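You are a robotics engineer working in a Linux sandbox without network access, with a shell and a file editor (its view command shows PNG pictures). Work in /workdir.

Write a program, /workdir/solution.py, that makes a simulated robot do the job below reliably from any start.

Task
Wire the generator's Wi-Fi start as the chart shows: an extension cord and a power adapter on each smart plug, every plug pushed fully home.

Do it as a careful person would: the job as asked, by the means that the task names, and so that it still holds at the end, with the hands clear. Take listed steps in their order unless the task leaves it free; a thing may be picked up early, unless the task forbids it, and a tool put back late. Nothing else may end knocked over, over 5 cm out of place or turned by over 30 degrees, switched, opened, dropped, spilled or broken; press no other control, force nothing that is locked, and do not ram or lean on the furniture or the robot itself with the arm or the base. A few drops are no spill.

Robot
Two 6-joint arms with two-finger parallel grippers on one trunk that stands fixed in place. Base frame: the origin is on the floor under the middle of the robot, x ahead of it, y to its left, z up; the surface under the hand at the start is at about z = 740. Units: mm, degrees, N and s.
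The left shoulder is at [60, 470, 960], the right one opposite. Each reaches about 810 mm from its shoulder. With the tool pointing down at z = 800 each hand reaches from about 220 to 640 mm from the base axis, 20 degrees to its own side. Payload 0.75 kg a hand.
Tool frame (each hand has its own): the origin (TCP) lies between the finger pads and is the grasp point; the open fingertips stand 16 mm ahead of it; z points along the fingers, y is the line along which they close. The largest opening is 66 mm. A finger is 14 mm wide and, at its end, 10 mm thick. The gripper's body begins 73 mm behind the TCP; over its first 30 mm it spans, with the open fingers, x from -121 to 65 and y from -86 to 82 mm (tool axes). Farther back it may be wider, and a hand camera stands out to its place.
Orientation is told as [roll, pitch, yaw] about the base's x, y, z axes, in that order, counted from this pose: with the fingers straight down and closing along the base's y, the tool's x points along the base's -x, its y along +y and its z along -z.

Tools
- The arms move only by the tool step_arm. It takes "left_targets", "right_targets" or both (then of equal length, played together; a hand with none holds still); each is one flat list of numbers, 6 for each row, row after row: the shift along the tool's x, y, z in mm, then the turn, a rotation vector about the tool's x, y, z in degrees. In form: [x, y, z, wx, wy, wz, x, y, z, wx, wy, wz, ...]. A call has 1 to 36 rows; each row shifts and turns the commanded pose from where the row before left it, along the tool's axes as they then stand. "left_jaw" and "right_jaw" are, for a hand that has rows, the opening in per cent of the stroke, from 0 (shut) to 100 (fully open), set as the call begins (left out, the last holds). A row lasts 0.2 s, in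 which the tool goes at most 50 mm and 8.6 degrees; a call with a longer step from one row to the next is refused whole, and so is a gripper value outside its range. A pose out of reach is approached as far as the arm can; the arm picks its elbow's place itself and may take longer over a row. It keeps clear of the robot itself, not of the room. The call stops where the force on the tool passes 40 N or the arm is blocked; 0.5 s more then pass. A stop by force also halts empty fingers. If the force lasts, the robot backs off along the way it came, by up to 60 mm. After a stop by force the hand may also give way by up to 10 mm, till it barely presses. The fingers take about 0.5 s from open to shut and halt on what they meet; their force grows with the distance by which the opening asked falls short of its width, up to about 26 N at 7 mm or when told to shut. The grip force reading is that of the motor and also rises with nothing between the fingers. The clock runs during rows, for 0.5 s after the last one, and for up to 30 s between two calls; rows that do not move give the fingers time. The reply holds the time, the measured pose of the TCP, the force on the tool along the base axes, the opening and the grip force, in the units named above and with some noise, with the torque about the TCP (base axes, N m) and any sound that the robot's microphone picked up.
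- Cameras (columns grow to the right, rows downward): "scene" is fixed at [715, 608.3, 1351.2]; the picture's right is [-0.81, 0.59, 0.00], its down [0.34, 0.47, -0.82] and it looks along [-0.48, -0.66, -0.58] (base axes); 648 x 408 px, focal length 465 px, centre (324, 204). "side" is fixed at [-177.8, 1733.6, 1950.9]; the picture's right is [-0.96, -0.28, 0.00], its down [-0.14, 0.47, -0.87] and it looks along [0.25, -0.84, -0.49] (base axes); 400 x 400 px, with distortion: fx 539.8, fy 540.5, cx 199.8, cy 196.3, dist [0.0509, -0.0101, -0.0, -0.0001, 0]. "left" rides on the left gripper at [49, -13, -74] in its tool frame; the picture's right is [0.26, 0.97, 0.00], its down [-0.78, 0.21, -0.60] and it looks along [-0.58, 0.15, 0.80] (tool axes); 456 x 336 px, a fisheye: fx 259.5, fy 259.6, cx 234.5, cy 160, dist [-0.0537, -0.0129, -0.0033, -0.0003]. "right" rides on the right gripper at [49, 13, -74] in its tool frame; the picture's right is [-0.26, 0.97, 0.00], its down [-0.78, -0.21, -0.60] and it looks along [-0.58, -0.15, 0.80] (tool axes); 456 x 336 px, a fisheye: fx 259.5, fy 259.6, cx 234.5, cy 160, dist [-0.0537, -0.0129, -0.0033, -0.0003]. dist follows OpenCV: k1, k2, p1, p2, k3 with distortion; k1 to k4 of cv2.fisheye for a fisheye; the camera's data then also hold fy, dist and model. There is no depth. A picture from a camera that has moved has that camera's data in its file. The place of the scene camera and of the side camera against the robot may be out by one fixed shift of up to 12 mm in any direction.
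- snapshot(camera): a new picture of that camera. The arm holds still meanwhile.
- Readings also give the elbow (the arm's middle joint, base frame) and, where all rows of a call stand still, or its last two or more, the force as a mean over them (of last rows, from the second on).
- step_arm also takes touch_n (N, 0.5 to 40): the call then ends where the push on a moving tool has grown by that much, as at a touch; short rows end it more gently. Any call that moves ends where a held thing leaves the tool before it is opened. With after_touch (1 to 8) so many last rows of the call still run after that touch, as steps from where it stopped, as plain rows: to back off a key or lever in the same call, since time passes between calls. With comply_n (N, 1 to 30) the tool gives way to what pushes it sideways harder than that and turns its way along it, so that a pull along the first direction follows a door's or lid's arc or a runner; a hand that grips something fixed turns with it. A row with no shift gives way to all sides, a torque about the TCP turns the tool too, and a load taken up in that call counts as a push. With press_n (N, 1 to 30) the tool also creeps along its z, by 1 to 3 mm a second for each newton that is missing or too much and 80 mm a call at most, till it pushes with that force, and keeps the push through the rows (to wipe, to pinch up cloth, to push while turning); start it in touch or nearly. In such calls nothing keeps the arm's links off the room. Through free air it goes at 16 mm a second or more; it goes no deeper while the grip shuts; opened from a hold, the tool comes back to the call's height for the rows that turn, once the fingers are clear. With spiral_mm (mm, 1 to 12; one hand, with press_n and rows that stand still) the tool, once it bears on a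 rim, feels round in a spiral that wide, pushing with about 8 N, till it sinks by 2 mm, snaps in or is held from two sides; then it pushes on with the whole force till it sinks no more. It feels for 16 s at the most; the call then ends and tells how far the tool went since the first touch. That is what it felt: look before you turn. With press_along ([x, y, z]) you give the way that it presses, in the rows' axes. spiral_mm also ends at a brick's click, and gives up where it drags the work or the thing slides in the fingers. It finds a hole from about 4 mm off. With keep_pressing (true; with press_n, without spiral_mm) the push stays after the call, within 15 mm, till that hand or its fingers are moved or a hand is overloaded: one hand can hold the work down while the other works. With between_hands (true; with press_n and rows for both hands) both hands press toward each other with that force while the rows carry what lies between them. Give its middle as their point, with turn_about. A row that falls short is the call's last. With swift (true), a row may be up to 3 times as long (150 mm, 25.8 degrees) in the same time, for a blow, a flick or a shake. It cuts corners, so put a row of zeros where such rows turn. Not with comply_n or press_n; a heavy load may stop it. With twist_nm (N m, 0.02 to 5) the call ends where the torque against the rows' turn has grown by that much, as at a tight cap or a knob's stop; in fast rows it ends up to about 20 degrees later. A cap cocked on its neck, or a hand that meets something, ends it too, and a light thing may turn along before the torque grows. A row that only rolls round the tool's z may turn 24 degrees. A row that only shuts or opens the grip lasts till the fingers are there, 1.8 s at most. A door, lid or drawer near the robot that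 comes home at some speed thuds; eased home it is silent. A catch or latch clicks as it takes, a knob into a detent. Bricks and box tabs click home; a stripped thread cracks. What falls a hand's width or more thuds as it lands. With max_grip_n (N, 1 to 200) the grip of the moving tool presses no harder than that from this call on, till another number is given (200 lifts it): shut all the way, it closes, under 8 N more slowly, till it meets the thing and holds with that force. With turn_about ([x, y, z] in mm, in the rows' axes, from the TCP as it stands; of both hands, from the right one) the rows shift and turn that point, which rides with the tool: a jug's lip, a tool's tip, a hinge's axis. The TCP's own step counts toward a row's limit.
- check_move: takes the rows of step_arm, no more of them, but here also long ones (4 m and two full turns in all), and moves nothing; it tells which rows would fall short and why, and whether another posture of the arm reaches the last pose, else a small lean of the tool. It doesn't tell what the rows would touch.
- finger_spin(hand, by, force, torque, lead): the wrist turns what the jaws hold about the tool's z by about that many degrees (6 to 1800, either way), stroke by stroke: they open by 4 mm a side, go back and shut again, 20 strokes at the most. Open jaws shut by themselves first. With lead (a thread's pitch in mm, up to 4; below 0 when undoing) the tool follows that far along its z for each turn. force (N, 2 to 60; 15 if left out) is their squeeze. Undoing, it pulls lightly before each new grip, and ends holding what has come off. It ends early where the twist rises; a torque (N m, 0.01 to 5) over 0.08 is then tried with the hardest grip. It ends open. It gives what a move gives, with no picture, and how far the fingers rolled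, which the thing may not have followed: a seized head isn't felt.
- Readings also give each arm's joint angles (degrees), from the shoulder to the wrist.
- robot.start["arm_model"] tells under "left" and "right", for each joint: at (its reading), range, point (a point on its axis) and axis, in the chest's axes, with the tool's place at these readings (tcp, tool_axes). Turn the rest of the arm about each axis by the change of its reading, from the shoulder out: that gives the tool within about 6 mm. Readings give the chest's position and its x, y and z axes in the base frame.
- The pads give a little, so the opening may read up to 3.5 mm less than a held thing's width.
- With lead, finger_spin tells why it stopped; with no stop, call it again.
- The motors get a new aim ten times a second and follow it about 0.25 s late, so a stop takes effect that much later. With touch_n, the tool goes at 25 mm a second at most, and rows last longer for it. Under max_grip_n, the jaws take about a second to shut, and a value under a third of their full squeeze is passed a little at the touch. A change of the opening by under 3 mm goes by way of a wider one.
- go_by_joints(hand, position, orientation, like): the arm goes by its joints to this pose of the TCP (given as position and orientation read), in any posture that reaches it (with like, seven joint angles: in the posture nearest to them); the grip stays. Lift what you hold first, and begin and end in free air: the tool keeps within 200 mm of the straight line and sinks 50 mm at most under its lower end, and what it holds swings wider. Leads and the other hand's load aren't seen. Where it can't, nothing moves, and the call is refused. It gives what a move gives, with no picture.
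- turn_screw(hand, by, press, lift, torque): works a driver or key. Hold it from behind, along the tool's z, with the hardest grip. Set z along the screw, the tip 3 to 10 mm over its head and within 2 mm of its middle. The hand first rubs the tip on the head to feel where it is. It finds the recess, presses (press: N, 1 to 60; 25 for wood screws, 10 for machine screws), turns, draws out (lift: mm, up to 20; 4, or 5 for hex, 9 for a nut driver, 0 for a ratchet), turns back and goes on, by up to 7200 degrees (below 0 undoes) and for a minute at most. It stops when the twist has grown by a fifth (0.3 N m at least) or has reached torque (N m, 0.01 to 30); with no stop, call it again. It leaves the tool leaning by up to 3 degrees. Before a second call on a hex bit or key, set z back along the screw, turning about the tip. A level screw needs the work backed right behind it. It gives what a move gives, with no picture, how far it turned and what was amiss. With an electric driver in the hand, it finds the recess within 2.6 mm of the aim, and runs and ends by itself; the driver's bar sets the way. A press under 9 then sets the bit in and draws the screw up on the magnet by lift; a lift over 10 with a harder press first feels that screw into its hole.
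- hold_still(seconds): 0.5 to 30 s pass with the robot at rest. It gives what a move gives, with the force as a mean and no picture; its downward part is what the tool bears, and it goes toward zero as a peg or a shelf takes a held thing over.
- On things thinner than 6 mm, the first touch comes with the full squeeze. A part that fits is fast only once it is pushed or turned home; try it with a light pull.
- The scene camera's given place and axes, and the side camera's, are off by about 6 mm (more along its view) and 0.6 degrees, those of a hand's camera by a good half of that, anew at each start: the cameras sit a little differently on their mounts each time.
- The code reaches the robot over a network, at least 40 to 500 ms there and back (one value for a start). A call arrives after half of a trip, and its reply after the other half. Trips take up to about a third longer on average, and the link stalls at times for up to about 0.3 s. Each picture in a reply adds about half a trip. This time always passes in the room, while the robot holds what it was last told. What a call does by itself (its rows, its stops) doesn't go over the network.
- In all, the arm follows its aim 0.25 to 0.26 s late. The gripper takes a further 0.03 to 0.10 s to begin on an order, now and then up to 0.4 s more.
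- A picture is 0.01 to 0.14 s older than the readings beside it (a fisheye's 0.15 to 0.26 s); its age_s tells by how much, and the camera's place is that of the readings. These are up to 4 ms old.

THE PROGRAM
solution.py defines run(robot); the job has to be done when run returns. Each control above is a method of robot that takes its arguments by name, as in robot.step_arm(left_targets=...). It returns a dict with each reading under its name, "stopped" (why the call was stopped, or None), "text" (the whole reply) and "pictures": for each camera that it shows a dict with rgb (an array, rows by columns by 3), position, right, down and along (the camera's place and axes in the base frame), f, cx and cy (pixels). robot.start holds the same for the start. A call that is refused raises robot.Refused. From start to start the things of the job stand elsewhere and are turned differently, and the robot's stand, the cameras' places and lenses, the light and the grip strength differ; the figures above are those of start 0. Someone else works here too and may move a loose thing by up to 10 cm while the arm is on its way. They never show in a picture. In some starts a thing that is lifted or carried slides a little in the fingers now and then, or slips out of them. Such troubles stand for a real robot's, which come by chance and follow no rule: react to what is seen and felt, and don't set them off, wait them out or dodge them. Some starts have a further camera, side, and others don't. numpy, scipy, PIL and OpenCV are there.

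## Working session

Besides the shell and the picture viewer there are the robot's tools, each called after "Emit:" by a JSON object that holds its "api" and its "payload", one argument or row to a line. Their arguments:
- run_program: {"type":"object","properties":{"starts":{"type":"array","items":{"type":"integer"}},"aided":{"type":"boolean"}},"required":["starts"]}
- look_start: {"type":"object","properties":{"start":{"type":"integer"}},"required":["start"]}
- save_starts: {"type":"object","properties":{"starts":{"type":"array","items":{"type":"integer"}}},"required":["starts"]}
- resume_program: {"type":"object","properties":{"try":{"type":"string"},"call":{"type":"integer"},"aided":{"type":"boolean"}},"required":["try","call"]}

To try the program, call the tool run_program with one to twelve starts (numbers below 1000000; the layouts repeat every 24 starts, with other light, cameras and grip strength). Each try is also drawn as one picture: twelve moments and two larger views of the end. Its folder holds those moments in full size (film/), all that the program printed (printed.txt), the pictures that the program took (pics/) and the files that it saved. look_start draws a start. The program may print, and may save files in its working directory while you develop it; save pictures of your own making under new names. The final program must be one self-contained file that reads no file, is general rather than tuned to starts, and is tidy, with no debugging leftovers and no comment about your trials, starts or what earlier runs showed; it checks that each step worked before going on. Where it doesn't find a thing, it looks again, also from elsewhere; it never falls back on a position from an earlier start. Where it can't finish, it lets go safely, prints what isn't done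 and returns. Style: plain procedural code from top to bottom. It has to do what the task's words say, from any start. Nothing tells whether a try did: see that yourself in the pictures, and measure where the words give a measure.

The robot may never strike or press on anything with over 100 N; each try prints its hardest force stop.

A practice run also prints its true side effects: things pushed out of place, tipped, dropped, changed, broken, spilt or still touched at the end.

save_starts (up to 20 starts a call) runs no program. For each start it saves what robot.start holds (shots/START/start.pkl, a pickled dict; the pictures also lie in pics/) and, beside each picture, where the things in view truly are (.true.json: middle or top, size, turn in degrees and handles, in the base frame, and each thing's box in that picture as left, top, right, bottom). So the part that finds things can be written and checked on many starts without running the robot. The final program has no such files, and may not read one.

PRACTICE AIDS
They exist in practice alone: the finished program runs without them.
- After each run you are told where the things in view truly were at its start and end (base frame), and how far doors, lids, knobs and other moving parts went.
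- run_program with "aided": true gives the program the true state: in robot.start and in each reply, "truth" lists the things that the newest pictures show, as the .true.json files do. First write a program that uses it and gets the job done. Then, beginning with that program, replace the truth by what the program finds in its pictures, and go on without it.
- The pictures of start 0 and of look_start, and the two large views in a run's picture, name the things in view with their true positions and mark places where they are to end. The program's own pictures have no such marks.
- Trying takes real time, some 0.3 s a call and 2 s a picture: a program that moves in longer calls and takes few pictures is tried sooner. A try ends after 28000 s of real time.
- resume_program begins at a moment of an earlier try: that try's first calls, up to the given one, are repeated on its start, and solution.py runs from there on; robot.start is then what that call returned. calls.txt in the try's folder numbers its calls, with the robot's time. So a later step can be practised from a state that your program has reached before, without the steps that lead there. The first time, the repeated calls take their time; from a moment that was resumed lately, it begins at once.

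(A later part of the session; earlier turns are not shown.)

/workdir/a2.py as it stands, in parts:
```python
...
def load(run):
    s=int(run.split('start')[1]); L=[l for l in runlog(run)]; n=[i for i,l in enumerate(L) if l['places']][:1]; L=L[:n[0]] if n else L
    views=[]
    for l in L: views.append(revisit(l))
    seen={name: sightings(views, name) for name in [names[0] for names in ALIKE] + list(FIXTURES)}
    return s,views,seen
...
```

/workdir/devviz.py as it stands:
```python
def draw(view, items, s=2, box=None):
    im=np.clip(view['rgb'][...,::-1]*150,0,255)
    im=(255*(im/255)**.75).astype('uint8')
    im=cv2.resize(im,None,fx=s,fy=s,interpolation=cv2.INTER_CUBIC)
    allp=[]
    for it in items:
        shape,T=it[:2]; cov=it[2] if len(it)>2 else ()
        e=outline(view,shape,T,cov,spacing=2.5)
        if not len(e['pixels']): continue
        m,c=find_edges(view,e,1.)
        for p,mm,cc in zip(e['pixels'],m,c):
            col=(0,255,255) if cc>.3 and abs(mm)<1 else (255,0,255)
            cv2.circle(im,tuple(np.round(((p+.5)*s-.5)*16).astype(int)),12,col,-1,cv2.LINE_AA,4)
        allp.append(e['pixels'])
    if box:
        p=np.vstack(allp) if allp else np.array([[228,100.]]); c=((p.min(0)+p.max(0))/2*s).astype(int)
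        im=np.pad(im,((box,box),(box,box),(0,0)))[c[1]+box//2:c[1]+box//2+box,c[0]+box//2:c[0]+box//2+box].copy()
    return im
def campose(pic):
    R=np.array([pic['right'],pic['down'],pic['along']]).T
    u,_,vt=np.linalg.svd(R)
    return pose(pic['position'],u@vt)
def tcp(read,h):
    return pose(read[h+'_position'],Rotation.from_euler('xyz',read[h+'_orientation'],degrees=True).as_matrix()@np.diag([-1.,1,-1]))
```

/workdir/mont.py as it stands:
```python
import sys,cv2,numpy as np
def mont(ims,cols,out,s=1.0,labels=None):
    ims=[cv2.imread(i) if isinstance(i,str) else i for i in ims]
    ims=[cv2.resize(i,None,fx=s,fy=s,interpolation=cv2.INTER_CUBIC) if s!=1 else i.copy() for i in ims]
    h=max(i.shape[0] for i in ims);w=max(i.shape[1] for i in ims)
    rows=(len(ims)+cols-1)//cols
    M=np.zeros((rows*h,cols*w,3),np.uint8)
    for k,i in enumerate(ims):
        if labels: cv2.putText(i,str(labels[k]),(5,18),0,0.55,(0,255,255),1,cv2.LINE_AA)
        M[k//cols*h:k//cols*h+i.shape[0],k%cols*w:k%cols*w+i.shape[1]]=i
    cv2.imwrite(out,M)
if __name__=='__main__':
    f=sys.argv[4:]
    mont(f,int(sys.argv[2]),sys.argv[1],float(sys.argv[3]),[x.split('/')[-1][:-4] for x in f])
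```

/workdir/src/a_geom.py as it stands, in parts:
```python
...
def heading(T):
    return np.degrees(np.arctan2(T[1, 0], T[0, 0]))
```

View /workdir/v/b.png

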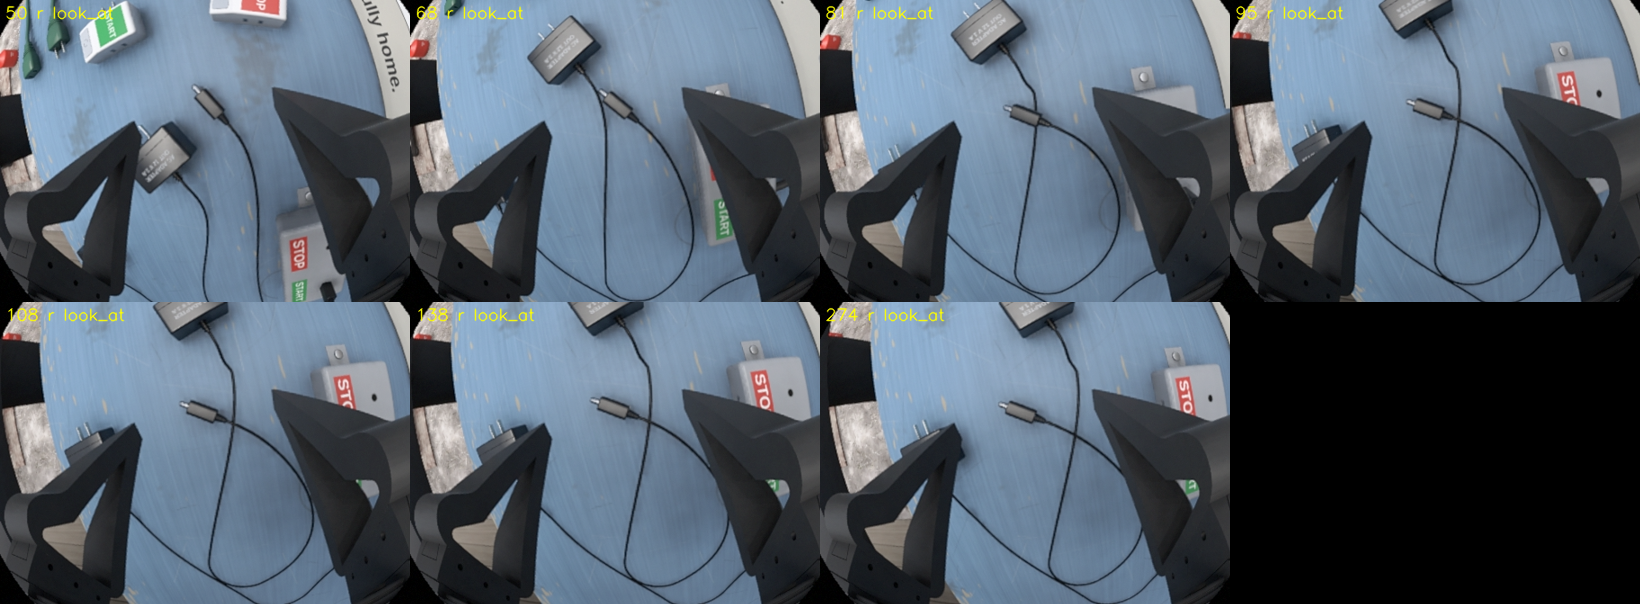

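View /workdir/v/a.png

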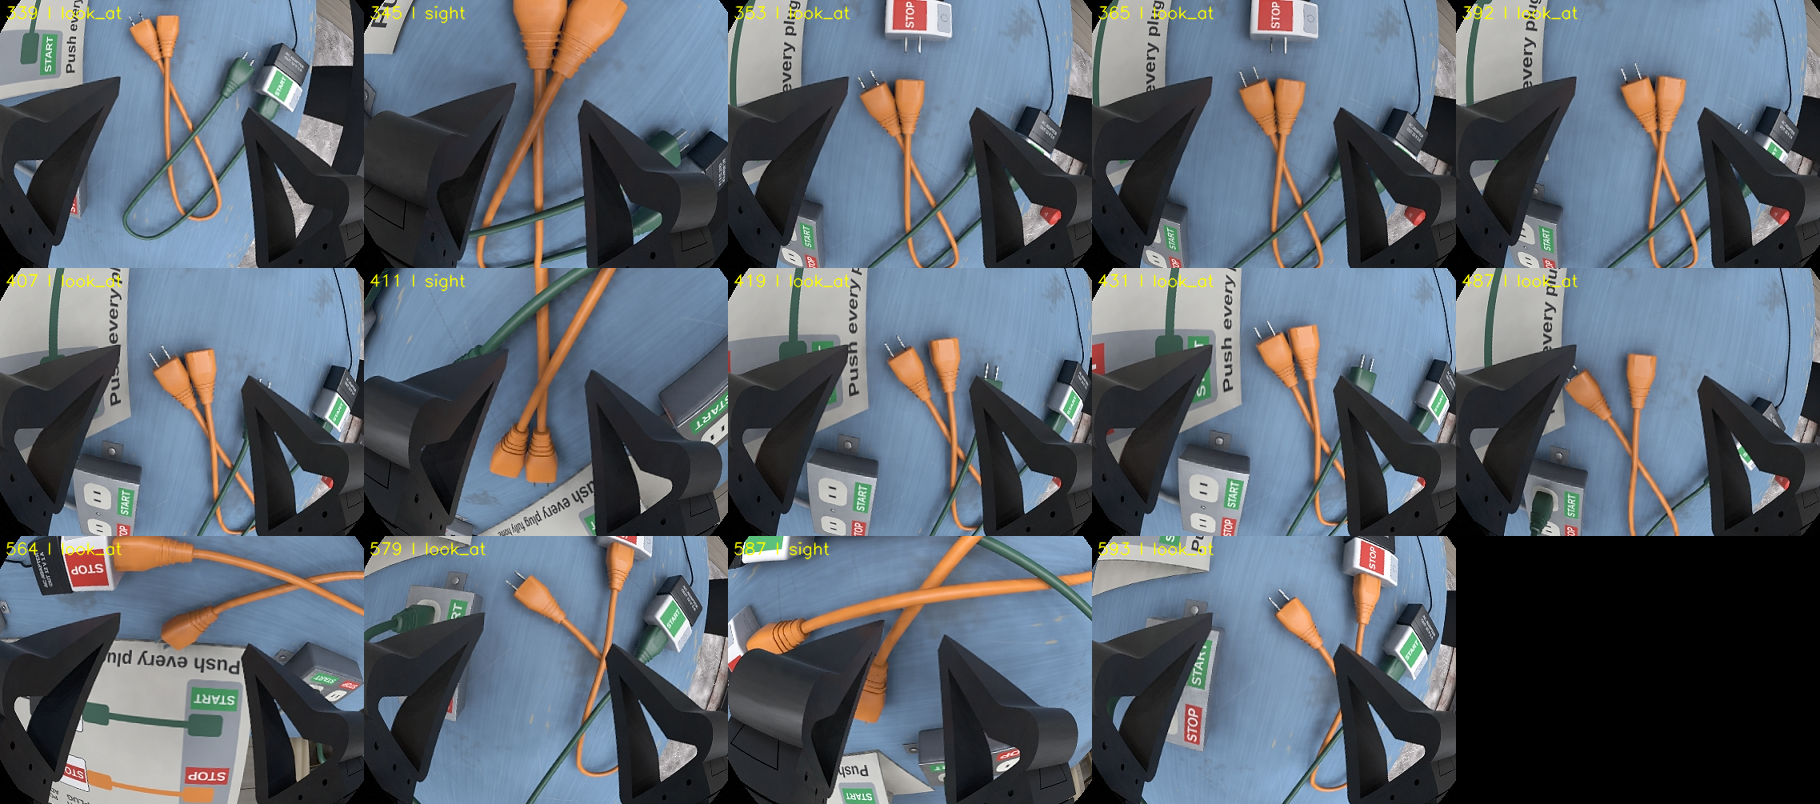

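```bash
cd /workdir && cat > s36.py <<'E'
exec(open('off.py').read())
f=lambda T:'(%4.0f %4.0f /%4.0f)'%(T[0,3],T[1,3],heading(T))
for d in sorted(sum((glob.glob('runs/%s_start*'%r) for r in sys.argv[1].split(',')),[])):
    L=pickle.load(open(d+'/log.pkl','rb'))['log']
    A=[l for l in L if l['tag']=='sight' and 'orange plug' not in l['seats']]
    B=[l for l in L if l['tag']=='sight' and 'orange plug' in l['seats'] and 'green plug' not in l['seats']]
    if A and B:
        a,b=A[-1]['places'],B[0]['places']
        print(d[5:],'outlet',a['outlet'][:2,3].round(),'before: red',f(a['red smart plug']),'oplug',f(a['orange plug']),'after: red',f(b['red smart plug']),'gplug',f(b['green plug']),'green',f(b['green smart plug']))
E
python3 s36.py 027,028,029,031
```

```text
028_start12 outlet [552. 253.] before: red ( 337 -118 /  85) oplug ( 510  107 / -86) after: red ( 337 -118 /  85) gplug ( 328  137 /-105) green ( 262    9 /  87)
028_start4 outlet [601. 203.] before: red ( 416  -15 /  84) oplug ( 500  -13 / -87) after: red ( 459   96 /  77) gplug ( 359   72 / -68) green ( 261   58 / 102)
028_start5 outlet [603. 202.] before: red ( 458   68 / 103) oplug ( 514  102 / -77) after: red ( 458   68 / 103) gplug ( 391   47 / -85) green ( 323   38 /  92)
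028_start6 outlet [596. 203.] before: red ( 434    4 / 102) oplug ( 501   37 / -70) after: red ( 467   74 /  80) gplug ( 369   61 / -83) green ( 295   40 /  94)
028_start8 outlet [593. 252.] before: red ( 490   24 / 114) oplug ( 572   84 / -55) after: red ( 490   24 / 114) gplug ( 369  182 / -58) green ( 321  100 /  99)
029_start32 outlet [594. 252.] before: red ( 443   99 /  90) oplug ( 545   85 / -83) after: red ( 443   99 /  90) gplug ( 389  187 / -56) green ( 451  -75 /  86)
029_start33 outlet [551. 151.] before: red ( 413    2 / 102) oplug ( 484   90 / -46) after: red ( 413    2 / 102) gplug ( 338   48 / -75) green ( 279   16 / 101)
029_start36 outlet [550. 254.] before: red ( 411   20 /  98) oplug ( 508   76 / -64) after: red ( 411   20 /  98) gplug ( 348   81 / -66) green ( 279   55 / 109)
031_start38 outlet [598. 252.] before: red ( 333   -5 /  78) oplug ( 427  -15 / -94) after: red ( 398  141 /  71) gplug ( 433  136 / -82) green ( 308  132 /  80)
031_start40 outlet [604. 248.] before: red ( 449    2 /  90) oplug ( 368   30 /-125) after: red ( 449    2 /  90) gplug ( 547  302 / -63) green ( 314  189 /  83)
031_start41 outlet [598. 259.] before: red ( 463  -41 / 101) oplug ( 542   -1 / -69) after: red ( 463  -41 / 101) gplug ( 383  -13 / -85) green ( 315  -19 /  90)
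031_start45 outlet [597. 199.] before: red ( 430   -2 /  65) oplug ( 540   32 / -75) after: red ( 450  120 /  72) gplug ( 390   74 / -82) green ( 306   57 /  91)
031_start55 outlet [552. 153.] before: red ( 458  -42 / 100) oplug ( 524  -27 / -74) after: red ( 458  -42 / 100) gplug ( 339  -48 / -61) green ( 272  -71 / 119)
031_start59 outlet [601. 204.] before: red ( 408 -192 /  88) oplug ( 362  164 / 157) after: red ( 408 -192 /  88) gplug ( 316 -119 / -81) green ( 268 -118 / 108)
```

```bash
cd /workdir && cat > s37.py <<'E'
exec(open('off.py').read())
out=[]
for s in range(40):
    p=pickle.load(open(f'shots/{s}/start.pkl','rb'))['pictures']['scene']
    X,Y=np.meshgrid(np.arange(150,330.),np.arange(-200,200,10.),indexing='ij'); P=np.dstack([X,Y,np.full(X.shape,740.)])-p['position']
    c=np.dstack([P@np.array(p[k]) for k in ('right','down','along')])
    im=cv2.remap(p['rgb'],np.float32(c[...,0]/c[...,2]*p['f']+p['cx']),np.float32(c[...,1]/c[...,2]*p['f']+p['cy']),cv2.INTER_LINEAR).astype(float)
    b=np.median((im[...,2]-im[...,0])/(im.sum(2)+30),axis=1)
    out.append(150+int(np.argmax(b>.5*np.median(b[-40:]))))
print(out,np.median(out))
E
python3 s37.py
```

```text
[199, 261, 262, 259, 252, 256, 251, 210, 241, 191, 253, 248, 198, 264, 260, 280, 257, 248, 262, 255, 265, 256, 269, 209, 203, 263, 265, 248, 261, 231, 255, 211, 251, 202, 244, 263, 204, 238, 257, 248] 252.5
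```

```bash
cd /workdir && ls && wc -l src/*.py && cat mk.sh && cat src/a_geom.py src/e_arms.py
```

```text
__pycache__
a1.py
a2.py
a3.py
crop.py
det0.pkl
det1.pkl
dev0.py
dev1.py
dev_arm.py
devviz.py
e1.py
e16.py
e17.py
e18.py
e19.py
ed.py
fits0.pkl
hook.py
lay0.pkl
lay1.pkl
mk.sh
mont.py
off.py
old
pics
runs
s1.py
s10.py
s11.py
s12.py
s13.py
s14.py
s15.py
s16.py
s17.py
s18.py
s19.py
s2.py
s20.py
s21.py
s22.py
s23.py
s24.py
s25.py
s26.py
s27.py
s28.py
s3.py
s30.py
s31.py
s32.py
s33.py
s34.py
s35.py
s36.py
s37.py
s4.py
s5.py
s6.py
s7.py
s8.py
s9.py
shots
show.py
sm.sh
solution.py
src
start0
t.py
t2.py
t3.py
tips.sh
tr.sh
v
   60 src/a_geom.py
  140 src/b_shapes.py
  231 src/c_vision.py
  130 src/d_detect.py
  216 src/e_arms.py
  156 src/f_room.py
  227 src/g_look.py
  279 src/h_handle.py
  243 src/i_insert.py
   54 src/j_run.py
 1736 total
#!/bin/bash
# no arguments: the final program; else the sources with the given development files
cd /workdir; cat src/*.py "$@" > solution.py; python3 -m py_compile solution.py
from collections import namedtuple
from contextlib import suppress
from functools import cache
from itertools import permutations, product

import cv2
import numpy as np
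from scipy.optimize import least_squares
from scipy.spatial import ConvexHull
from scipy.spatial.transform import Rotation


# ---------------------------------------------------------------- poses

def turn(vector):
    """Rotation matrix of a rotation vector in degrees."""
    return cv2.Rodrigues(np.radians(np.array(vector, float)))[0]


def angles(R):
    """Rotation vector in degrees of a rotation matrix."""
    return Rotation.from_matrix(R[:3, :3]).as_rotvec(degrees=True)


def pose(position=(0, 0, 0), rotation=(0, 0, 0)):
    """4 x 4 pose from a position and a rotation matrix or vector."""
    T = np.eye(4)
    T[:3, :3] = rotation if np.ndim(rotation) == 2 else turn(rotation)
    T[:3, 3] = position
    return T


def inverse(T):
    return pose(-T[:3, :3].T @ T[:3, 3], T[:3, :3].T)


def carry(T, points):
    return np.asarray(points, float) @ T[:3, :3].T + T[:3, 3]


def step(six):
    """The pose of a small shift and turn, and below its reverse."""
    return pose(six[:3], six[3:])


def offset(T):
    return np.r_[T[:3, 3], angles(T)]


def length(v):
    return float(np.linalg.norm(v))


def wrap(degrees):
    return (degrees + 180) % 360 - 180


def heading(T):
    return np.degrees(np.arctan2(T[1, 0], T[0, 0]))



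# ---------------------------------------------------------------- the arms
# Joint angles and tool poses are the true ones: the readings plus the bias that the cameras reveal.

SIDE = {'left': 1., 'right': -1.}
OTHER = {'left': 'right', 'right': 'left'}
LINKS = [(2, (0, 0, 0)), (1, (60, 0, 300)), (1, (0, 0, 0)), (0, (300, 0, 0)), (1, (0, 0, 0)), (0, (200, 0, 0))]
WRIST_TO_TOOL = np.array([[0., 0, 1], [0, 1, 0], [-1, 0, 0]])
LOWEST = np.array([-170, -100, -85, -170, 8, -170.])
HIGHEST = np.array([170, 68, 85, 170, 120, 170.])
STIFFNESS = np.array([150, 300, 300, 60, 130, 12.5])  # N m a radian
FRICTION = np.array([.16, 1., .35, .1, .17, .1])  # degrees by which a joint trails its aim
SAG = np.array([.05, -.7, .2, 0, -.1, 0])
USUAL_LEAD = np.array([SAG - FRICTION, SAG + FRICTION])  # of the aim over the joint, turning either way
LEAD_SPREAD = np.array([.8, 1.3, 1.3, 2.5, 1.3, 2])
STROKE = 66.2
ROBOT = {}
ARMS = {}
HEARD = set()


class Trouble(Exception):
    """A step went wrong and has to be tried again."""


def attempt_to(action, *arguments):
    try:
        action(*arguments)
    except Trouble as trouble:
        print(f'Trouble: {trouble}.')
        return False
    return True


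def frames(hand, joints):
    """The frame of each joint and, last, of the tool."""
    result = [pose((60, 470 * SIDE[hand], 960))]
    for (axis, link), angle in zip(LINKS, joints):
        R = turn(np.eye(3)[axis] * angle)
        result.append(result[-1] @ pose(R @ link, R))
    return result[:-1] + [result[-1] @ pose(rotation=WRIST_TO_TOOL)]


def forward(hand, joints):
    return frames(hand, joints)[-1]


def solve(hand, T):
    """Joint angles for a tool pose. One out of reach gets a stretched elbow, beyond its range."""
    wrist = T[:3, 3] - 200 * T[:3, 2] - (60, 470 * SIDE[hand], 960)
    upper, bend, span = np.hypot(60, 300), np.arctan2(60, 300), length(wrist)
    shoulder = np.arccos(min((upper ** 2 + span ** 2 - 300 ** 2) / (2 * upper * span), 1))
    elbow = np.arccos(max((upper ** 2 + 300 ** 2 - span ** 2) / (2 * upper * 300), -1))
    rise = np.arctan2(wrist[2], length(wrist[:2]))
    q = np.degrees([np.arctan2(wrist[1], wrist[0]), np.pi / 2 - rise - shoulder - bend, np.pi / 2 - elbow + bend])
    R = (turn((0, 0, q[0])) @ turn((0, q[1] + q[2], 0))).T @ T[:3, :3] @ WRIST_TO_TOOL.T
    return np.r_[q, np.degrees([np.arctan2(R[1, 0], -R[2, 0]), np.arccos(np.clip(R[0, 0], -1, 1)),
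                                np.arctan2(R[0, 1], R[0, 2])])]


def solve_near(hand, T, joints):
    """The same for a pose close to a posture. Rather than swing right round, the wrist stays at its limit."""
    q = solve(hand, T)
    q[[3, 5]] = np.clip(joints + wrap(q - joints), -174, 174)[[3, 5]]
    return q


def slack(joints):
    """Degrees left to the nearest limit. A nearly stretched elbow counts as one."""
    return min((joints - LOWEST).min(), (HIGHEST - joints).min(), (joints[2] + 72) / 2.5)


def jacobian(hand, joints, point):
    """Shift (mm a radian) and turn of a point that rides with the tool, for each joint, in base axes."""
    chain = frames(hand, joints)
    axes = np.array([T[:3, axis] for T, (axis, _) in zip(chain, LINKS)])
    return np.c_[np.cross(axes, point - np.array([T[:3, 3] for T in chain[:-1]])), axes].T


def leaning(position, direction, tilt):
    """A tool pose with the fingers leaning toward a direction. A positive tilt puts the camera on top."""
    return pose(position, turn((0, 0, direction + 180)) @ turn((0, tilt, 0)) @ np.diag([-1., 1, -1]))


def raised(T, height):
    return pose((0, 0, height)) @ T


def read_joints(hand):
    reply = ROBOT['reply']
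    R = Rotation.from_euler('xyz', reply[hand + '_orientation'], degrees=True).as_matrix()
    return solve(hand, pose(reply[hand + '_position'], R @ np.diag([-1., 1, -1])))


def joints_now(hand):
    return read_joints(hand) + ARMS[hand]['bias']


def tool_now(hand):
    return forward(hand, joints_now(hand))


def opening_now(hand):
    return ROBOT['reply'][hand + '_opening']


def force_now(hand):
    return np.array(ROBOT['reply'][hand + '_force'])


def aim_for(hand, joints, way=0):
    """The aim that leaves the joints at these angles when each comes from the given way (-1 to 1)."""
    low, high = ARMS[hand]['lead']
    return joints - ARMS[hand]['bias'] + (low + high) / 2 + (high - low) / 2 * way


def divide(hand, waypoints, pace):
    """Joint angles along the waypoints in steps of at most pace mm, and a turn to match."""
    path = []
    for a, b in zip(waypoints, waypoints[1:]):
        poses = [forward(hand, a + (b - a) * t) for t in np.linspace(0, 1, 9)]
        steps = np.array([offset(inverse(p) @ q) for p, q in zip(poses, poses[1:])]) * 8
        count = int(max(np.linalg.norm(steps[:, :3], axis=1).max() / pace, abs(b - a).max() / 12,
                        np.linalg.norm(steps[:, 3:], axis=1).max() / min(7, pace / 2))) + 1
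        path += [a + (b - a) * (k + 1) / count for k in range(count)]
    return path


def listen(reply):
    """A plug snaps as it goes home, and pops as it is pulled out."""
    HEARD.update(sound for sound in ('snap', 'pop') if sound in str(reply.get('heard')))
    return reply


def drive(aims, pace=35, rest=2, **options):
    """Takes one or both arms through lists of aims."""
    paths = {hand: divide(hand, [ARMS[hand]['aim']] + list(aims[hand]), pace) for hand in aims}
    count = max(map(len, paths.values())) + rest
    for first in range(0, count, 36):
        parts = {hand: (path + path[-1:] * count)[first:min(first + 36, count)] for hand, path in paths.items()}
        for hand, part in parts.items():
            poses = [forward(hand, q) for q in [ARMS[hand]['aim']] + part]
            options[hand + '_targets'] = [float(v) for a, b in zip(poses, poses[1:]) for v in offset(inverse(a) @ b)]
        try:
            reply = ROBOT['reply'] = listen(ROBOT['robot'].step_arm(**options))
        except ROBOT['robot'].Refused as refusal:
            raise Trouble(f'a move was refused ({refusal})')
        failure = reply['stopped'] or 'out of reach' in reply['text'] and 'the arm fell short'
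        for hand, part in parts.items():
            ARMS[hand]['aim'] = read_joints(hand) if failure else part[-1]
        if failure:
            raise Trouble(failure)


def jaw(hand, opening):
    return {hand + '_jaw': float(np.clip(100 * opening / STROKE, 0, 100))}


def grip(hand, opening):
    drive({hand: [ARMS[hand]['aim']]}, rest=4, **jaw(hand, opening))


def learn_lead(hand, way, gain):
    """Notes how far the joints that have just turned the given way trail their aims."""
    arm = ARMS[hand]
    miss = np.clip(arm['aim'] - aim_for(hand, joints_now(hand), way), -1, 1)
    arm['lead'] = np.clip(arm['lead'] + gain * miss * np.where([way < 0, way > 0], 1, .5),
                          USUAL_LEAD - LEAD_SPREAD, USUAL_LEAD + LEAD_SPREAD)


def follow(hand, waypoints, pace=35, **options):
    """Goes through lists of joint angles in free air."""
    changes = np.diff([joints_now(hand)] + list(waypoints), axis=0)
    drive({hand: [aim_for(hand, q, np.clip(change / .05, -1, 1)) for q, change in zip(waypoints, changes)]},
          pace, **options)


def line(hand, start, end):
    """Joint angles along a straight line between two tool poses."""
    change = offset(inverse(start) @ end)
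    count = int(length(change[:3]) / 20 + length(change[3:]) / 10) + 1
    path = [solve(hand, start)]
    for k in range(count):
        path.append(solve_near(hand, start @ step(change * (k + 1) / count), path[-1]))
    return path[1:]


def go_straight(hand, T, pace=15, **options):
    follow(hand, line(hand, tool_now(hand), T), pace, **options)


def run_up(hand, T, direction, attempt):
    """Comes to a pose with every joint turning the way it will go on along a direction, so friction is repeatable."""
    q = solve_near(hand, T, joints_now(hand))
    rate = solve_near(hand, pose(direction) @ T, q) - q
    way = np.where(rate < 0, -1., 1.)
    back = way * np.maximum(5 * abs(rate), (.3, .3, .3, .8, .5, .8))
    drive({hand: [aim_for(hand, q - back, -way)] * 2 + [aim_for(hand, q - back * t, way) for t in (1, .7, .4, .15, 0)]},
          pace=12)
    learn_lead(hand, way, max(.9 / (1 + .6 * attempt), .3))


def onward(hand, T):
    """The aims that continue a run-up to a pose."""
    return [ARMS[hand]['aim'] + q - joints_now(hand) for q in line(hand, tool_now(hand), T)]


def give(hand, point, force):
    """How far the joints' aims must lead to push with a force (N) at a point."""
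    return np.degrees(jacobian(hand, joints_now(hand), point)[:3].T @ force / 1000 / STIFFNESS)


def relax(hands):
    """Lets the arms stay where they are without pushing."""
    drive({hand: [aim_for(hand, joints_now(hand))] for hand in hands}, pace=4)
```

```bash
cd /workdir && cat src/f_room.py src/g_look.py
```

```text
# ---------------------------------------------------------------- what is where, and keeping clear of it

PLACES = {}  # each thing's pose
SEATS = {}  # for what is plugged in: its host, and its pose in the host's axes
LOOSE = set()  # what is in its socket, but perhaps not home
RELEASES = {}  # for a plug in a box: the tool's pose and its grasp as it let go
SNAGS = []  # where a fingertip came down on something unseen
PLATFORM = (-200, -600, BENCH), (185, 600, 840)
FIXTURES = {'outlet': 'left', 'relay': 'right'}  # the boxes, and the hand that serves each
TABS = (-22, -86, -40), (4, 86, -32)  # by which a box is screwed down
TETHER = 500  # how far an adapter's lead reaches without strain


def kind_of(name):
    return name if name in SHAPES else name.split()[-1]


def family(name):
    """'cord', 'smart plug', 'adapter', 'barrel' or the name of a fixture."""
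    kind = kind_of(name)
    return 'smart plug' if 'smart' in kind else 'cord' if ' ' in kind else kind


def members(name):
    """A thing and what is plugged into it, each with its pose in the thing's axes."""
    return [(name, np.eye(4))] + [(other, T) for other, (host, T) in SEATS.items() if host == name]


def note_place(name, T):
    for other, inside in members(name):
        PLACES[other] = T @ inside


def tethered(name, T):
    """Whether a thing can lie at T without straining the lead of an adapter."""
    return all(length(carry(T @ inside, (-47, 0, 0)) - PLACES[other.replace('adapter', 'barrel')][:3, 3]) < TETHER
               for other, inside in members(name) if family(other) == 'adapter')


def shape_of(name):
    """A thing's shape with what is plugged into it."""
    shape = SHAPES[kind_of(name)]
    if len(members(name)) == 1:
        return shape
    solids = [(carry(T, solid), mix) for other, T in members(name)
              for solid, mix in SHAPES[kind_of(other)]['solids'] if len(solid) > 4 or other == name]
    hosts = members(name) if family(name) == 'smart plug' else members(name)[:1]
    return {**shape, 'solids': solids,
            'spots': [(tuple(carry(T, point).round(1)), material, sign) for other, T in hosts
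                      for point, material, sign in SHAPES[kind_of(other)]['spots'] if sign > 0 and material != 'bench']}


def brick(low, high, count=(2, 2, 2)):
    return np.stack(np.meshgrid(*map(np.linspace, low, high, count)), -1).reshape(-1, 3)


@cache
def bounds(kind):
    """The corners of a simple solid around a kind of thing."""
    solids = [solid for solid, mix in SHAPES[kind]['solids'] if mix]
    return brick(np.vstack(solids).min(0), np.vstack(solids).max(0)) if solids else SHAPES[kind]['solids'][0][0]


def walls(points):
    """Twelve planes that bound a solid with up to eight corners."""
    return np.resize(ConvexHull(points).equations, (12, 4))


HAND_BLOCKS = [(np.eye(4), (-26, -86, -104), (26, 86, -73), (4, 14, 3)),
               (np.eye(4), (-33, -33, -235), (33, 33, -104), (3, 3, 7)),
               (pose((-88, 0, -114), (0, 27, 0)), (-30, -31, -29), (30, 31, 29), (7, 7, 6)),
               (pose((54, 0, -79)), (-24, -25, -12), (14, 25, 12), (4, 5, 3))]


def finger_points(opening):
    return np.array([(x * (7 + (16 - z) / 3), side * (opening / 2 + y * (10 - min(z, 0) * .42)), z)
                     for z in range(16, -62, -6) for x in np.linspace(-1, 1, 7) for y in (0, .5, 1) for side in (-1, 1)
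                     if y == 1 or abs(x) == 1])


@cache
def hand_points(opening):
    """Points all over the hand, in the tool's axes."""
    return np.vstack([finger_points(opening)] + [carry(T, brick(*block)) for T, *block in HAND_BLOCKS])


def load_points(name):
    """Points all over a thing and what is plugged into it, in its own axes."""
    return np.vstack([carry(T, brick(bounds(kind_of(other))[0], bounds(kind_of(other))[-1], (5, 4, 3)))
                      for other, T in members(name)])


def laden_points(hand):
    """Points all over a hand and what it holds, in the tool's axes."""
    arm = ARMS[hand]
    points = hand_points(round(opening_now(hand)))
    return np.vstack([points, carry(arm['grasp'], load_points(arm['holds']))]) if arm['holds'] else points


def obstacles(without=(), hands=(), shrink=0):
    """The things that lie about, except the named ones, and the given hands, as bounding planes.
    Loose things may be shrunk, and cords left out, to let the fingers nudge them aside."""
    skipped = [other for name in [*without, *(arm['holds'] for arm in ARMS.values())] if name
               for other, _ in members(name)]
    room = [walls(carry(T, bounds(kind_of(name)))) + (0, 0, 0, shrink * (' ' in name and name not in SEATS))
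            for name, T in PLACES.items() if name not in skipped]
    room += [walls(brick(*PLATFORM))] + [walls(carry(PLACES[box], brick(*TABS))) for box in FIXTURES if box in PLACES]
    if not shrink:
        room += [walls(brick(point - 4, point + 4)) for point in SNAGS]
        room += [walls(carry(T, brick((-170, -3, -8), (-50, 3, -2)))) for name, T in PLACES.items()
                 if family(name) == 'cord' and name not in skipped and T[2, 3] < BENCH + 25]
    for hand in hands:
        fingers_and_load = laden_points(hand)[laden_points(hand)[:, 2] > -65]
        blocks = [carry(T, brick(low, high)) for T, low, high, _ in HAND_BLOCKS]
        room += [walls(carry(tool_now(hand), points))
                 for points in blocks + [brick(fingers_and_load.min(0), fingers_and_load.max(0))]]
    return np.reshape(room, (-1, 12, 4))


def clearance(points, room):
    """The least distance from the points to the obstacles; below zero inside one."""
    if not len(room):
        return np.inf
    return float((room.reshape(-1, 4) @ np.c_[points, np.ones(len(points))].T).reshape(len(room), 12, -1).max(1).min())


def ease(hand, poses, points, room, floor=3):
    """How freely a hand takes all these poses: 1 with room to spare, below 0 not at all."""
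    joints = [solve(hand, T) for T in poses]
    result = min(1, min(map(slack, joints)) / 12, 3 - np.ptp(joints, axis=0).max() / 20)
    floor = np.where(points[:, 2] < -65, max(floor, 2), floor)
    for T in poses:
        if result > 0:
            placed = carry(T, points)
            result = min(result, (clearance(placed, room) - 2) / 10, ((placed[:, 2] - floor).min() - BENCH) * 10)
    return result


def travel(hand, goal, pace=35, **options):
    """Goes to a tool pose up, over and down, as low as keeps clear of everything."""
    room, points, start = obstacles(hands=[OTHER[hand]]), laden_points(hand), tool_now(hand)
    routes = []
    for rise in (0, 30, 60, 100, 150):
        top = min(start[2, 3], goal[2, 3]) + rise
        first, last = (raised(T, max(0, top - T[2, 3])) for T in (start, goal))
        over = [solve(hand, first), solve(hand, last)]
        path = divide(hand, over, 20)
        gaps = [min(clearance(placed, room), placed[:, 2].min() - BENCH)
                for placed in (carry(forward(hand, q), points) for q in path)]
        if rise == 0 or min(map(slack, over)) > -8:
            routes.append((min(min(gaps), 22) - rise / 25,
                           line(hand, start, first)[:int(top - start[2, 3] > 1) * 99] + over[1:]
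                           + line(hand, last, goal)[:int(top - goal[2, 3] > 1) * 99]))
    follow(hand, max(routes, key=lambda route: route[0])[1], pace, **options)


# ---------------------------------------------------------------- looking

ALIKE = [('green smart plug',), ('red smart plug',), ('green socket', 'green plug'), ('orange socket', 'orange plug'),
         ('START adapter', 'STOP adapter'), ('START barrel', 'STOP barrel')]
MOUNTS = {'left': pose((48.55, -12.87, -73.9), (-31.147, -23.986, 72.427)),
          'right': pose((48.55, 12.87, -73.9), (-25.684, -33.359, 100.793))}
BIAS_SPREAD = np.array([.7, .7, .7, 2, 2, 2])


def find_mount(hand, picture):
    """Where the camera truly sits on the hand, from the fingertips in its picture."""
    view, shape, given = develop(picture), fingers(STROKE), inverse(MOUNTS[hand])
    fits = [fit(view, shape, T, (4, 4, 4, .3, .3, .3), prior=given)
            for T in [given] + search(view, shape, [given], 25)]
    return inverse(max(fits, key=lambda found: found['match'])['T'])


def place_camera(view):
    arm = ARMS[view['hand']]
    view['tool'] = forward(view['hand'], view['joints'] + arm['bias'])
    view['camera'] = view['tool'] @ arm['mount']
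    view['maps'] = {}


def look(hand, picture=None):
    """A view from a hand's camera, with what the two hands hide in it."""
    view = develop(picture or listen(ROBOT['robot'].snapshot(camera=hand))['pictures'][hand])
    view.update(hand=hand, joints=read_joints(hand))
    place_camera(view)
    other = inverse(view['camera']) @ tool_now(OTHER[hand])
    body = {'solids': [(carry(T, brick(low, high)), None) for T, low, high, _ in HAND_BLOCKS]}
    view['covering'] = (covers(fingers(opening_now(hand)), inverse(ARMS[hand]['mount']))
                        + covers(fingers(opening_now(OTHER[hand])), other) + covers(body, other))
    pixels = np.dstack(np.indices(view['blank'].shape)[::-1])
    view['masked'] = view['blank'] | hidden(rays(view, pixels), view['covering'], .015)
    return view


def look_at(hand, point, direction, distance):
    """Takes a view of a point from as steeply above as the arm can, leaning about the given way."""
    room, points = obstacles(hands=[OTHER[hand]]), hand_points(STROKE)
    for swing, tilt in sorted(product((0, 25, -25, 50, -50, 90, -90), (25, 10, -5, -20)),
                              key=lambda choice: abs(choice[0]) / 40 - choice[1] / 15):
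        T = leaning((0, 0, 0), direction + swing, tilt)
        T = pose(point - carry(T @ MOUNTS[hand], np.multiply((0, -.17, .985), distance))) @ T
        if ease(hand, [T, raised(T, -25)], points, room) > .7:
            travel(hand, T, **jaw(hand, STROKE))
            return look(hand)
    return None


def park(hand):
    T = leaning((330, 330 * SIDE[hand], 930), -90 * SIDE[hand], 35)
    if length(offset(inverse(T) @ tool_now(hand))) > 25:
        travel(hand, T, **jaw(hand, STROKE))


def sightings(views, name):
    """Everything that the views show of this thing's kind."""
    shape = shape_of(name)
    if family(name) == 'cord':
        shape = SHAPES[name.replace('plug', 'socket')]
    expected = [PLACES[other] for names in ALIKE if name in names for other in names if other in PLACES]
    return [found for view in views for found in detect(view, shape, family(name) == 'cord', expected)
            if family(name) != 'cord' or not mated(found)]


def plausible(name, found, within):
    """Whether a sighting lies at about the right height, and not on the chart."""
    shape = SHAPES[kind_of(name)]
    centre = middle(shape, seen_pose(found))
    height = seen_pose(found)[2, 3] - BENCH - shape['rest']
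    if name in FIXTURES:
        return abs(height) < within and centre[1] * SIDE[FIXTURES[name]] > 80
    on_chart = centre[0] > 650
    if 'chart' in PLACES:
        x, y, _ = carry(inverse(PLACES['chart']), centre)
        on_chart = x > 5 and abs(y) < 225
    return -within < height < within + 30 and not on_chart


def assign(names, seen, least):
    """Gives the best distinct sightings to the loose ones among things that look alike; returns those it placed."""
    shape = SHAPES[kind_of(names[0])]
    held = [arm['holds'] for arm in ARMS.values()]
    loose = [name for name in names if name not in SEATS and name not in held]
    taken = [middle(shape, PLACES[name]) for name in names if name not in loose]
    chosen = []
    for found in sorted(seen, key=lambda found: -found['quality']):
        centre = middle(shape, seen_pose(found))
        if (found['quality'] > least and plausible(names[0], found, 10) and len(chosen) < len(loose)
                and all(length(centre - other) > 20 for other in taken)):
            taken.append(centre)
            chosen.append(found)

    def cost(name, found):
        way = min(length(seen_pose(found)[:3, 3] - PLACES[name][:3, 3]), 150) if name in PLACES else 0
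        return way + (100 * prong_match(found) * (1 if 'socket' in name else -1) if family(name) == 'cord' else 0)

    order = min(permutations(loose, len(chosen)), key=lambda order: sum(map(cost, order, chosen)))
    pairs = [(name, found) for name, found in zip(order, chosen) if family(name) != 'cord' or cost(name, found) < 135]
    for name, found in pairs:
        note_place(name, grounded(shape, found))
    return [name for name, _ in pairs]


def calibrate_arms(marks):
    """Finds the joints' biases under which all sightings of each flat thing agree and lie level on the bench."""
    names = sorted({name for name, _ in marks})
    starts = {name: seen_pose(found) for name, found in sorted(marks, key=lambda mark: mark[1]['quality'])}
    views = {id(found['view']): found['view'] for _, found in marks}
    noise = np.diag([1, 1, 2, .5, .5, .5])
    weights = [np.linalg.cholesky(np.linalg.inv(np.linalg.inv(found['H'] + 1e-4 * np.eye(6)) + noise)).T
               for _, found in marks]

    def misses(values):
        biases = dict(zip(SIDE, values[:12].reshape(2, 6)))
        cameras = {key: forward(view['hand'], view['joints'] + biases[view['hand']]) @ ARMS[view['hand']]['mount']
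                   for key, view in views.items()}
        lying = {name: pose((x, y, BENCH + SHAPES[kind_of(name)]['rest']), (0, 0, yaw))
                 for name, (x, y, yaw) in zip(names, values[12:].reshape(-1, 3))}
        return np.concatenate([values[:12] / np.tile(BIAS_SPREAD, 2)] + [
            weight @ offset(inverse(cameras[id(found['view'])] @ found['T']) @ lying[name])
            for weight, (name, found) in zip(weights, marks)])

    values = np.concatenate([ARMS[hand]['bias'] for hand in SIDE]
                            + [(*starts[name][:2, 3], heading(starts[name])) for name in names])
    for loss in ('soft_l1', 'cauchy'):
        values = least_squares(misses, values, loss=loss, max_nfev=15).x
    for hand, bias in zip(SIDE, values[:12].reshape(2, 6)):
        ARMS[hand]['bias'] = bias


def find_chart(views):
    yaws = np.arange(-40, 41, 2)
    scores = sum(tally(view, SHAPES['chart'], yaws) for view in views)
    k, i, j = np.unravel_index(np.argmax(scores), scores.shape)
    PLACES['chart'] = pose((*GRID[i, j], BENCH), (0, 0, yaws[k]))


def interpret(views, seen):
    """Calibrates the arms on what the survey saw and places everything; tells whether all was found."""
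    PLACES.clear()
    marks = [(name, found) for name in ('outlet', 'relay', 'green smart plug', 'red smart plug')
             for view in views for found in sorted(seen[name], key=lambda found: -found['quality'])
             if found['view'] is view and found['quality'] > .5 and plausible(name, found, 25)]
    for _ in range(2):
        calibrate_arms(list({(name, id(found['view'])): (name, found) for name, found in marks[::-1]}.values()))
        for view in views:
            place_camera(view)
        PLACES.clear()
        find_chart(views)
        marks = []
        for names in ALIKE + [(name,) for name in FIXTURES]:
            marks += [(name, found) for name in assign(names, seen[names[0]], .55) if family(name) != 'cord'
                      for found in sorted(seen[names[0]], key=lambda found: -found['quality'])
                      if found['quality'] > .5 and length(offset(inverse(PLACES[name]) @ seen_pose(found))) < 20]
    return len(PLACES) == 13


def pair_leads():
    """Each adapter lies side by side with its own barrel plug; the nearer pair is taken for START."""
    adapters = sorted((PLACES['START adapter'], PLACES['STOP adapter']), key=lambda T: T[0, 3])
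    barrels = min(permutations((PLACES['START barrel'], PLACES['STOP barrel'])), key=lambda order: sum(
        np.sqrt(length(offset(inverse(a) @ b) - (0, -64, -9, 0, 0, 0))) for a, b in zip(adapters, order)))
    for label, adapter_pose, barrel_pose in zip(('START', 'STOP'), adapters, barrels):
        PLACES[label + ' adapter'], PLACES[label + ' barrel'] = adapter_pose, barrel_pose


def survey(views):
    """Looks over the bench with both hands, again from other sides while anything is missing."""
    spots_to_see = {'left': [(380, 140, -90), (550, 200, 180), (480, 0, -100), (400, 60, 190)],
                    'right': [(360, -220, 90), (550, -290, 180), (520, -160, 100), (480, -20, 100)]}
    seen = {name: sightings(views, name) for name in [names[0] for names in ALIKE] + list(FIXTURES)}
    for swing, distance in ((0, 270), (-35, 220), (30, 300)):
        for hand in SIDE:
            for x, y, direction in spots_to_see[hand]:
                view = look_at(hand, np.array((x, y, BENCH + 20)), direction + swing * SIDE[hand], distance)
                if view:
                    views.append(view)
                    for name in seen:
                        seen[name] += sightings([view], name)
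                    view['maps'].clear()
            park(hand)
        if interpret(views, seen):
            pair_leads()
            for box in FIXTURES:
                PLACES[box] = pose((*PLACES[box][:2, 3], BENCH + SHAPES[box]['rest']), (0, 0, heading(PLACES[box])))
            return True
    return False


def glance(hand, name, point, swing=0, distance=200):
    """Looks at a point and notes all that lies there; tells whether the named thing was among it."""
    view = look_at(hand, point, (swing - 90) * SIDE[hand], distance)
    return name in [other for names in ALIKE if view and any(other not in SEATS for other in names)
                    for other in assign(names, sightings([view], names[0]), .58 if name in names else .66)]


def find(hand, name):
    """Looks for a thing where it was last seen, then round about."""
    last = middle(SHAPES[kind_of(name)], PLACES[name])
    near = [((0, 0), 0, 200), ((0, 0), -50, 270), ((-60, 70), 0, 250), ((-60, -70), 0, 250), ((70, 0), -90, 250)]
    trips = [(hand, last + (*shift, 0), swing, distance) for shift, swing, distance in near]
    trips += [(looker, np.array((x, y * SIDE[looker], BENCH)), 0, 280) for looker in (hand, OTHER[hand])
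              if not ARMS[looker]['holds'] for x in (320, 500) for y in (0, 170, 340)]
    for looker, point, swing, distance in trips:
        if looker != hand:
            park(hand)
        seen = glance(looker, name, point, swing, distance)
        if looker != hand:
            park(looker)
        if seen:
            return
    raise Trouble(f'the {name} is nowhere to be seen')


def begin(robot):
    ROBOT.update(robot=robot, reply=robot.start)
    for record in (PLACES, SEATS, LOOSE, RELEASES, HEARD):
        record.clear()
    for hand in SIDE:
        ARMS[hand] = {'aim': read_joints(hand), 'bias': np.zeros(6), 'holds': None, 'grasp': None, 'lead': USUAL_LEAD,
                      'mount': find_mount(hand, robot.start['pictures'][hand])}
    return [look(hand, robot.start['pictures'][hand]) for hand in SIDE]
```

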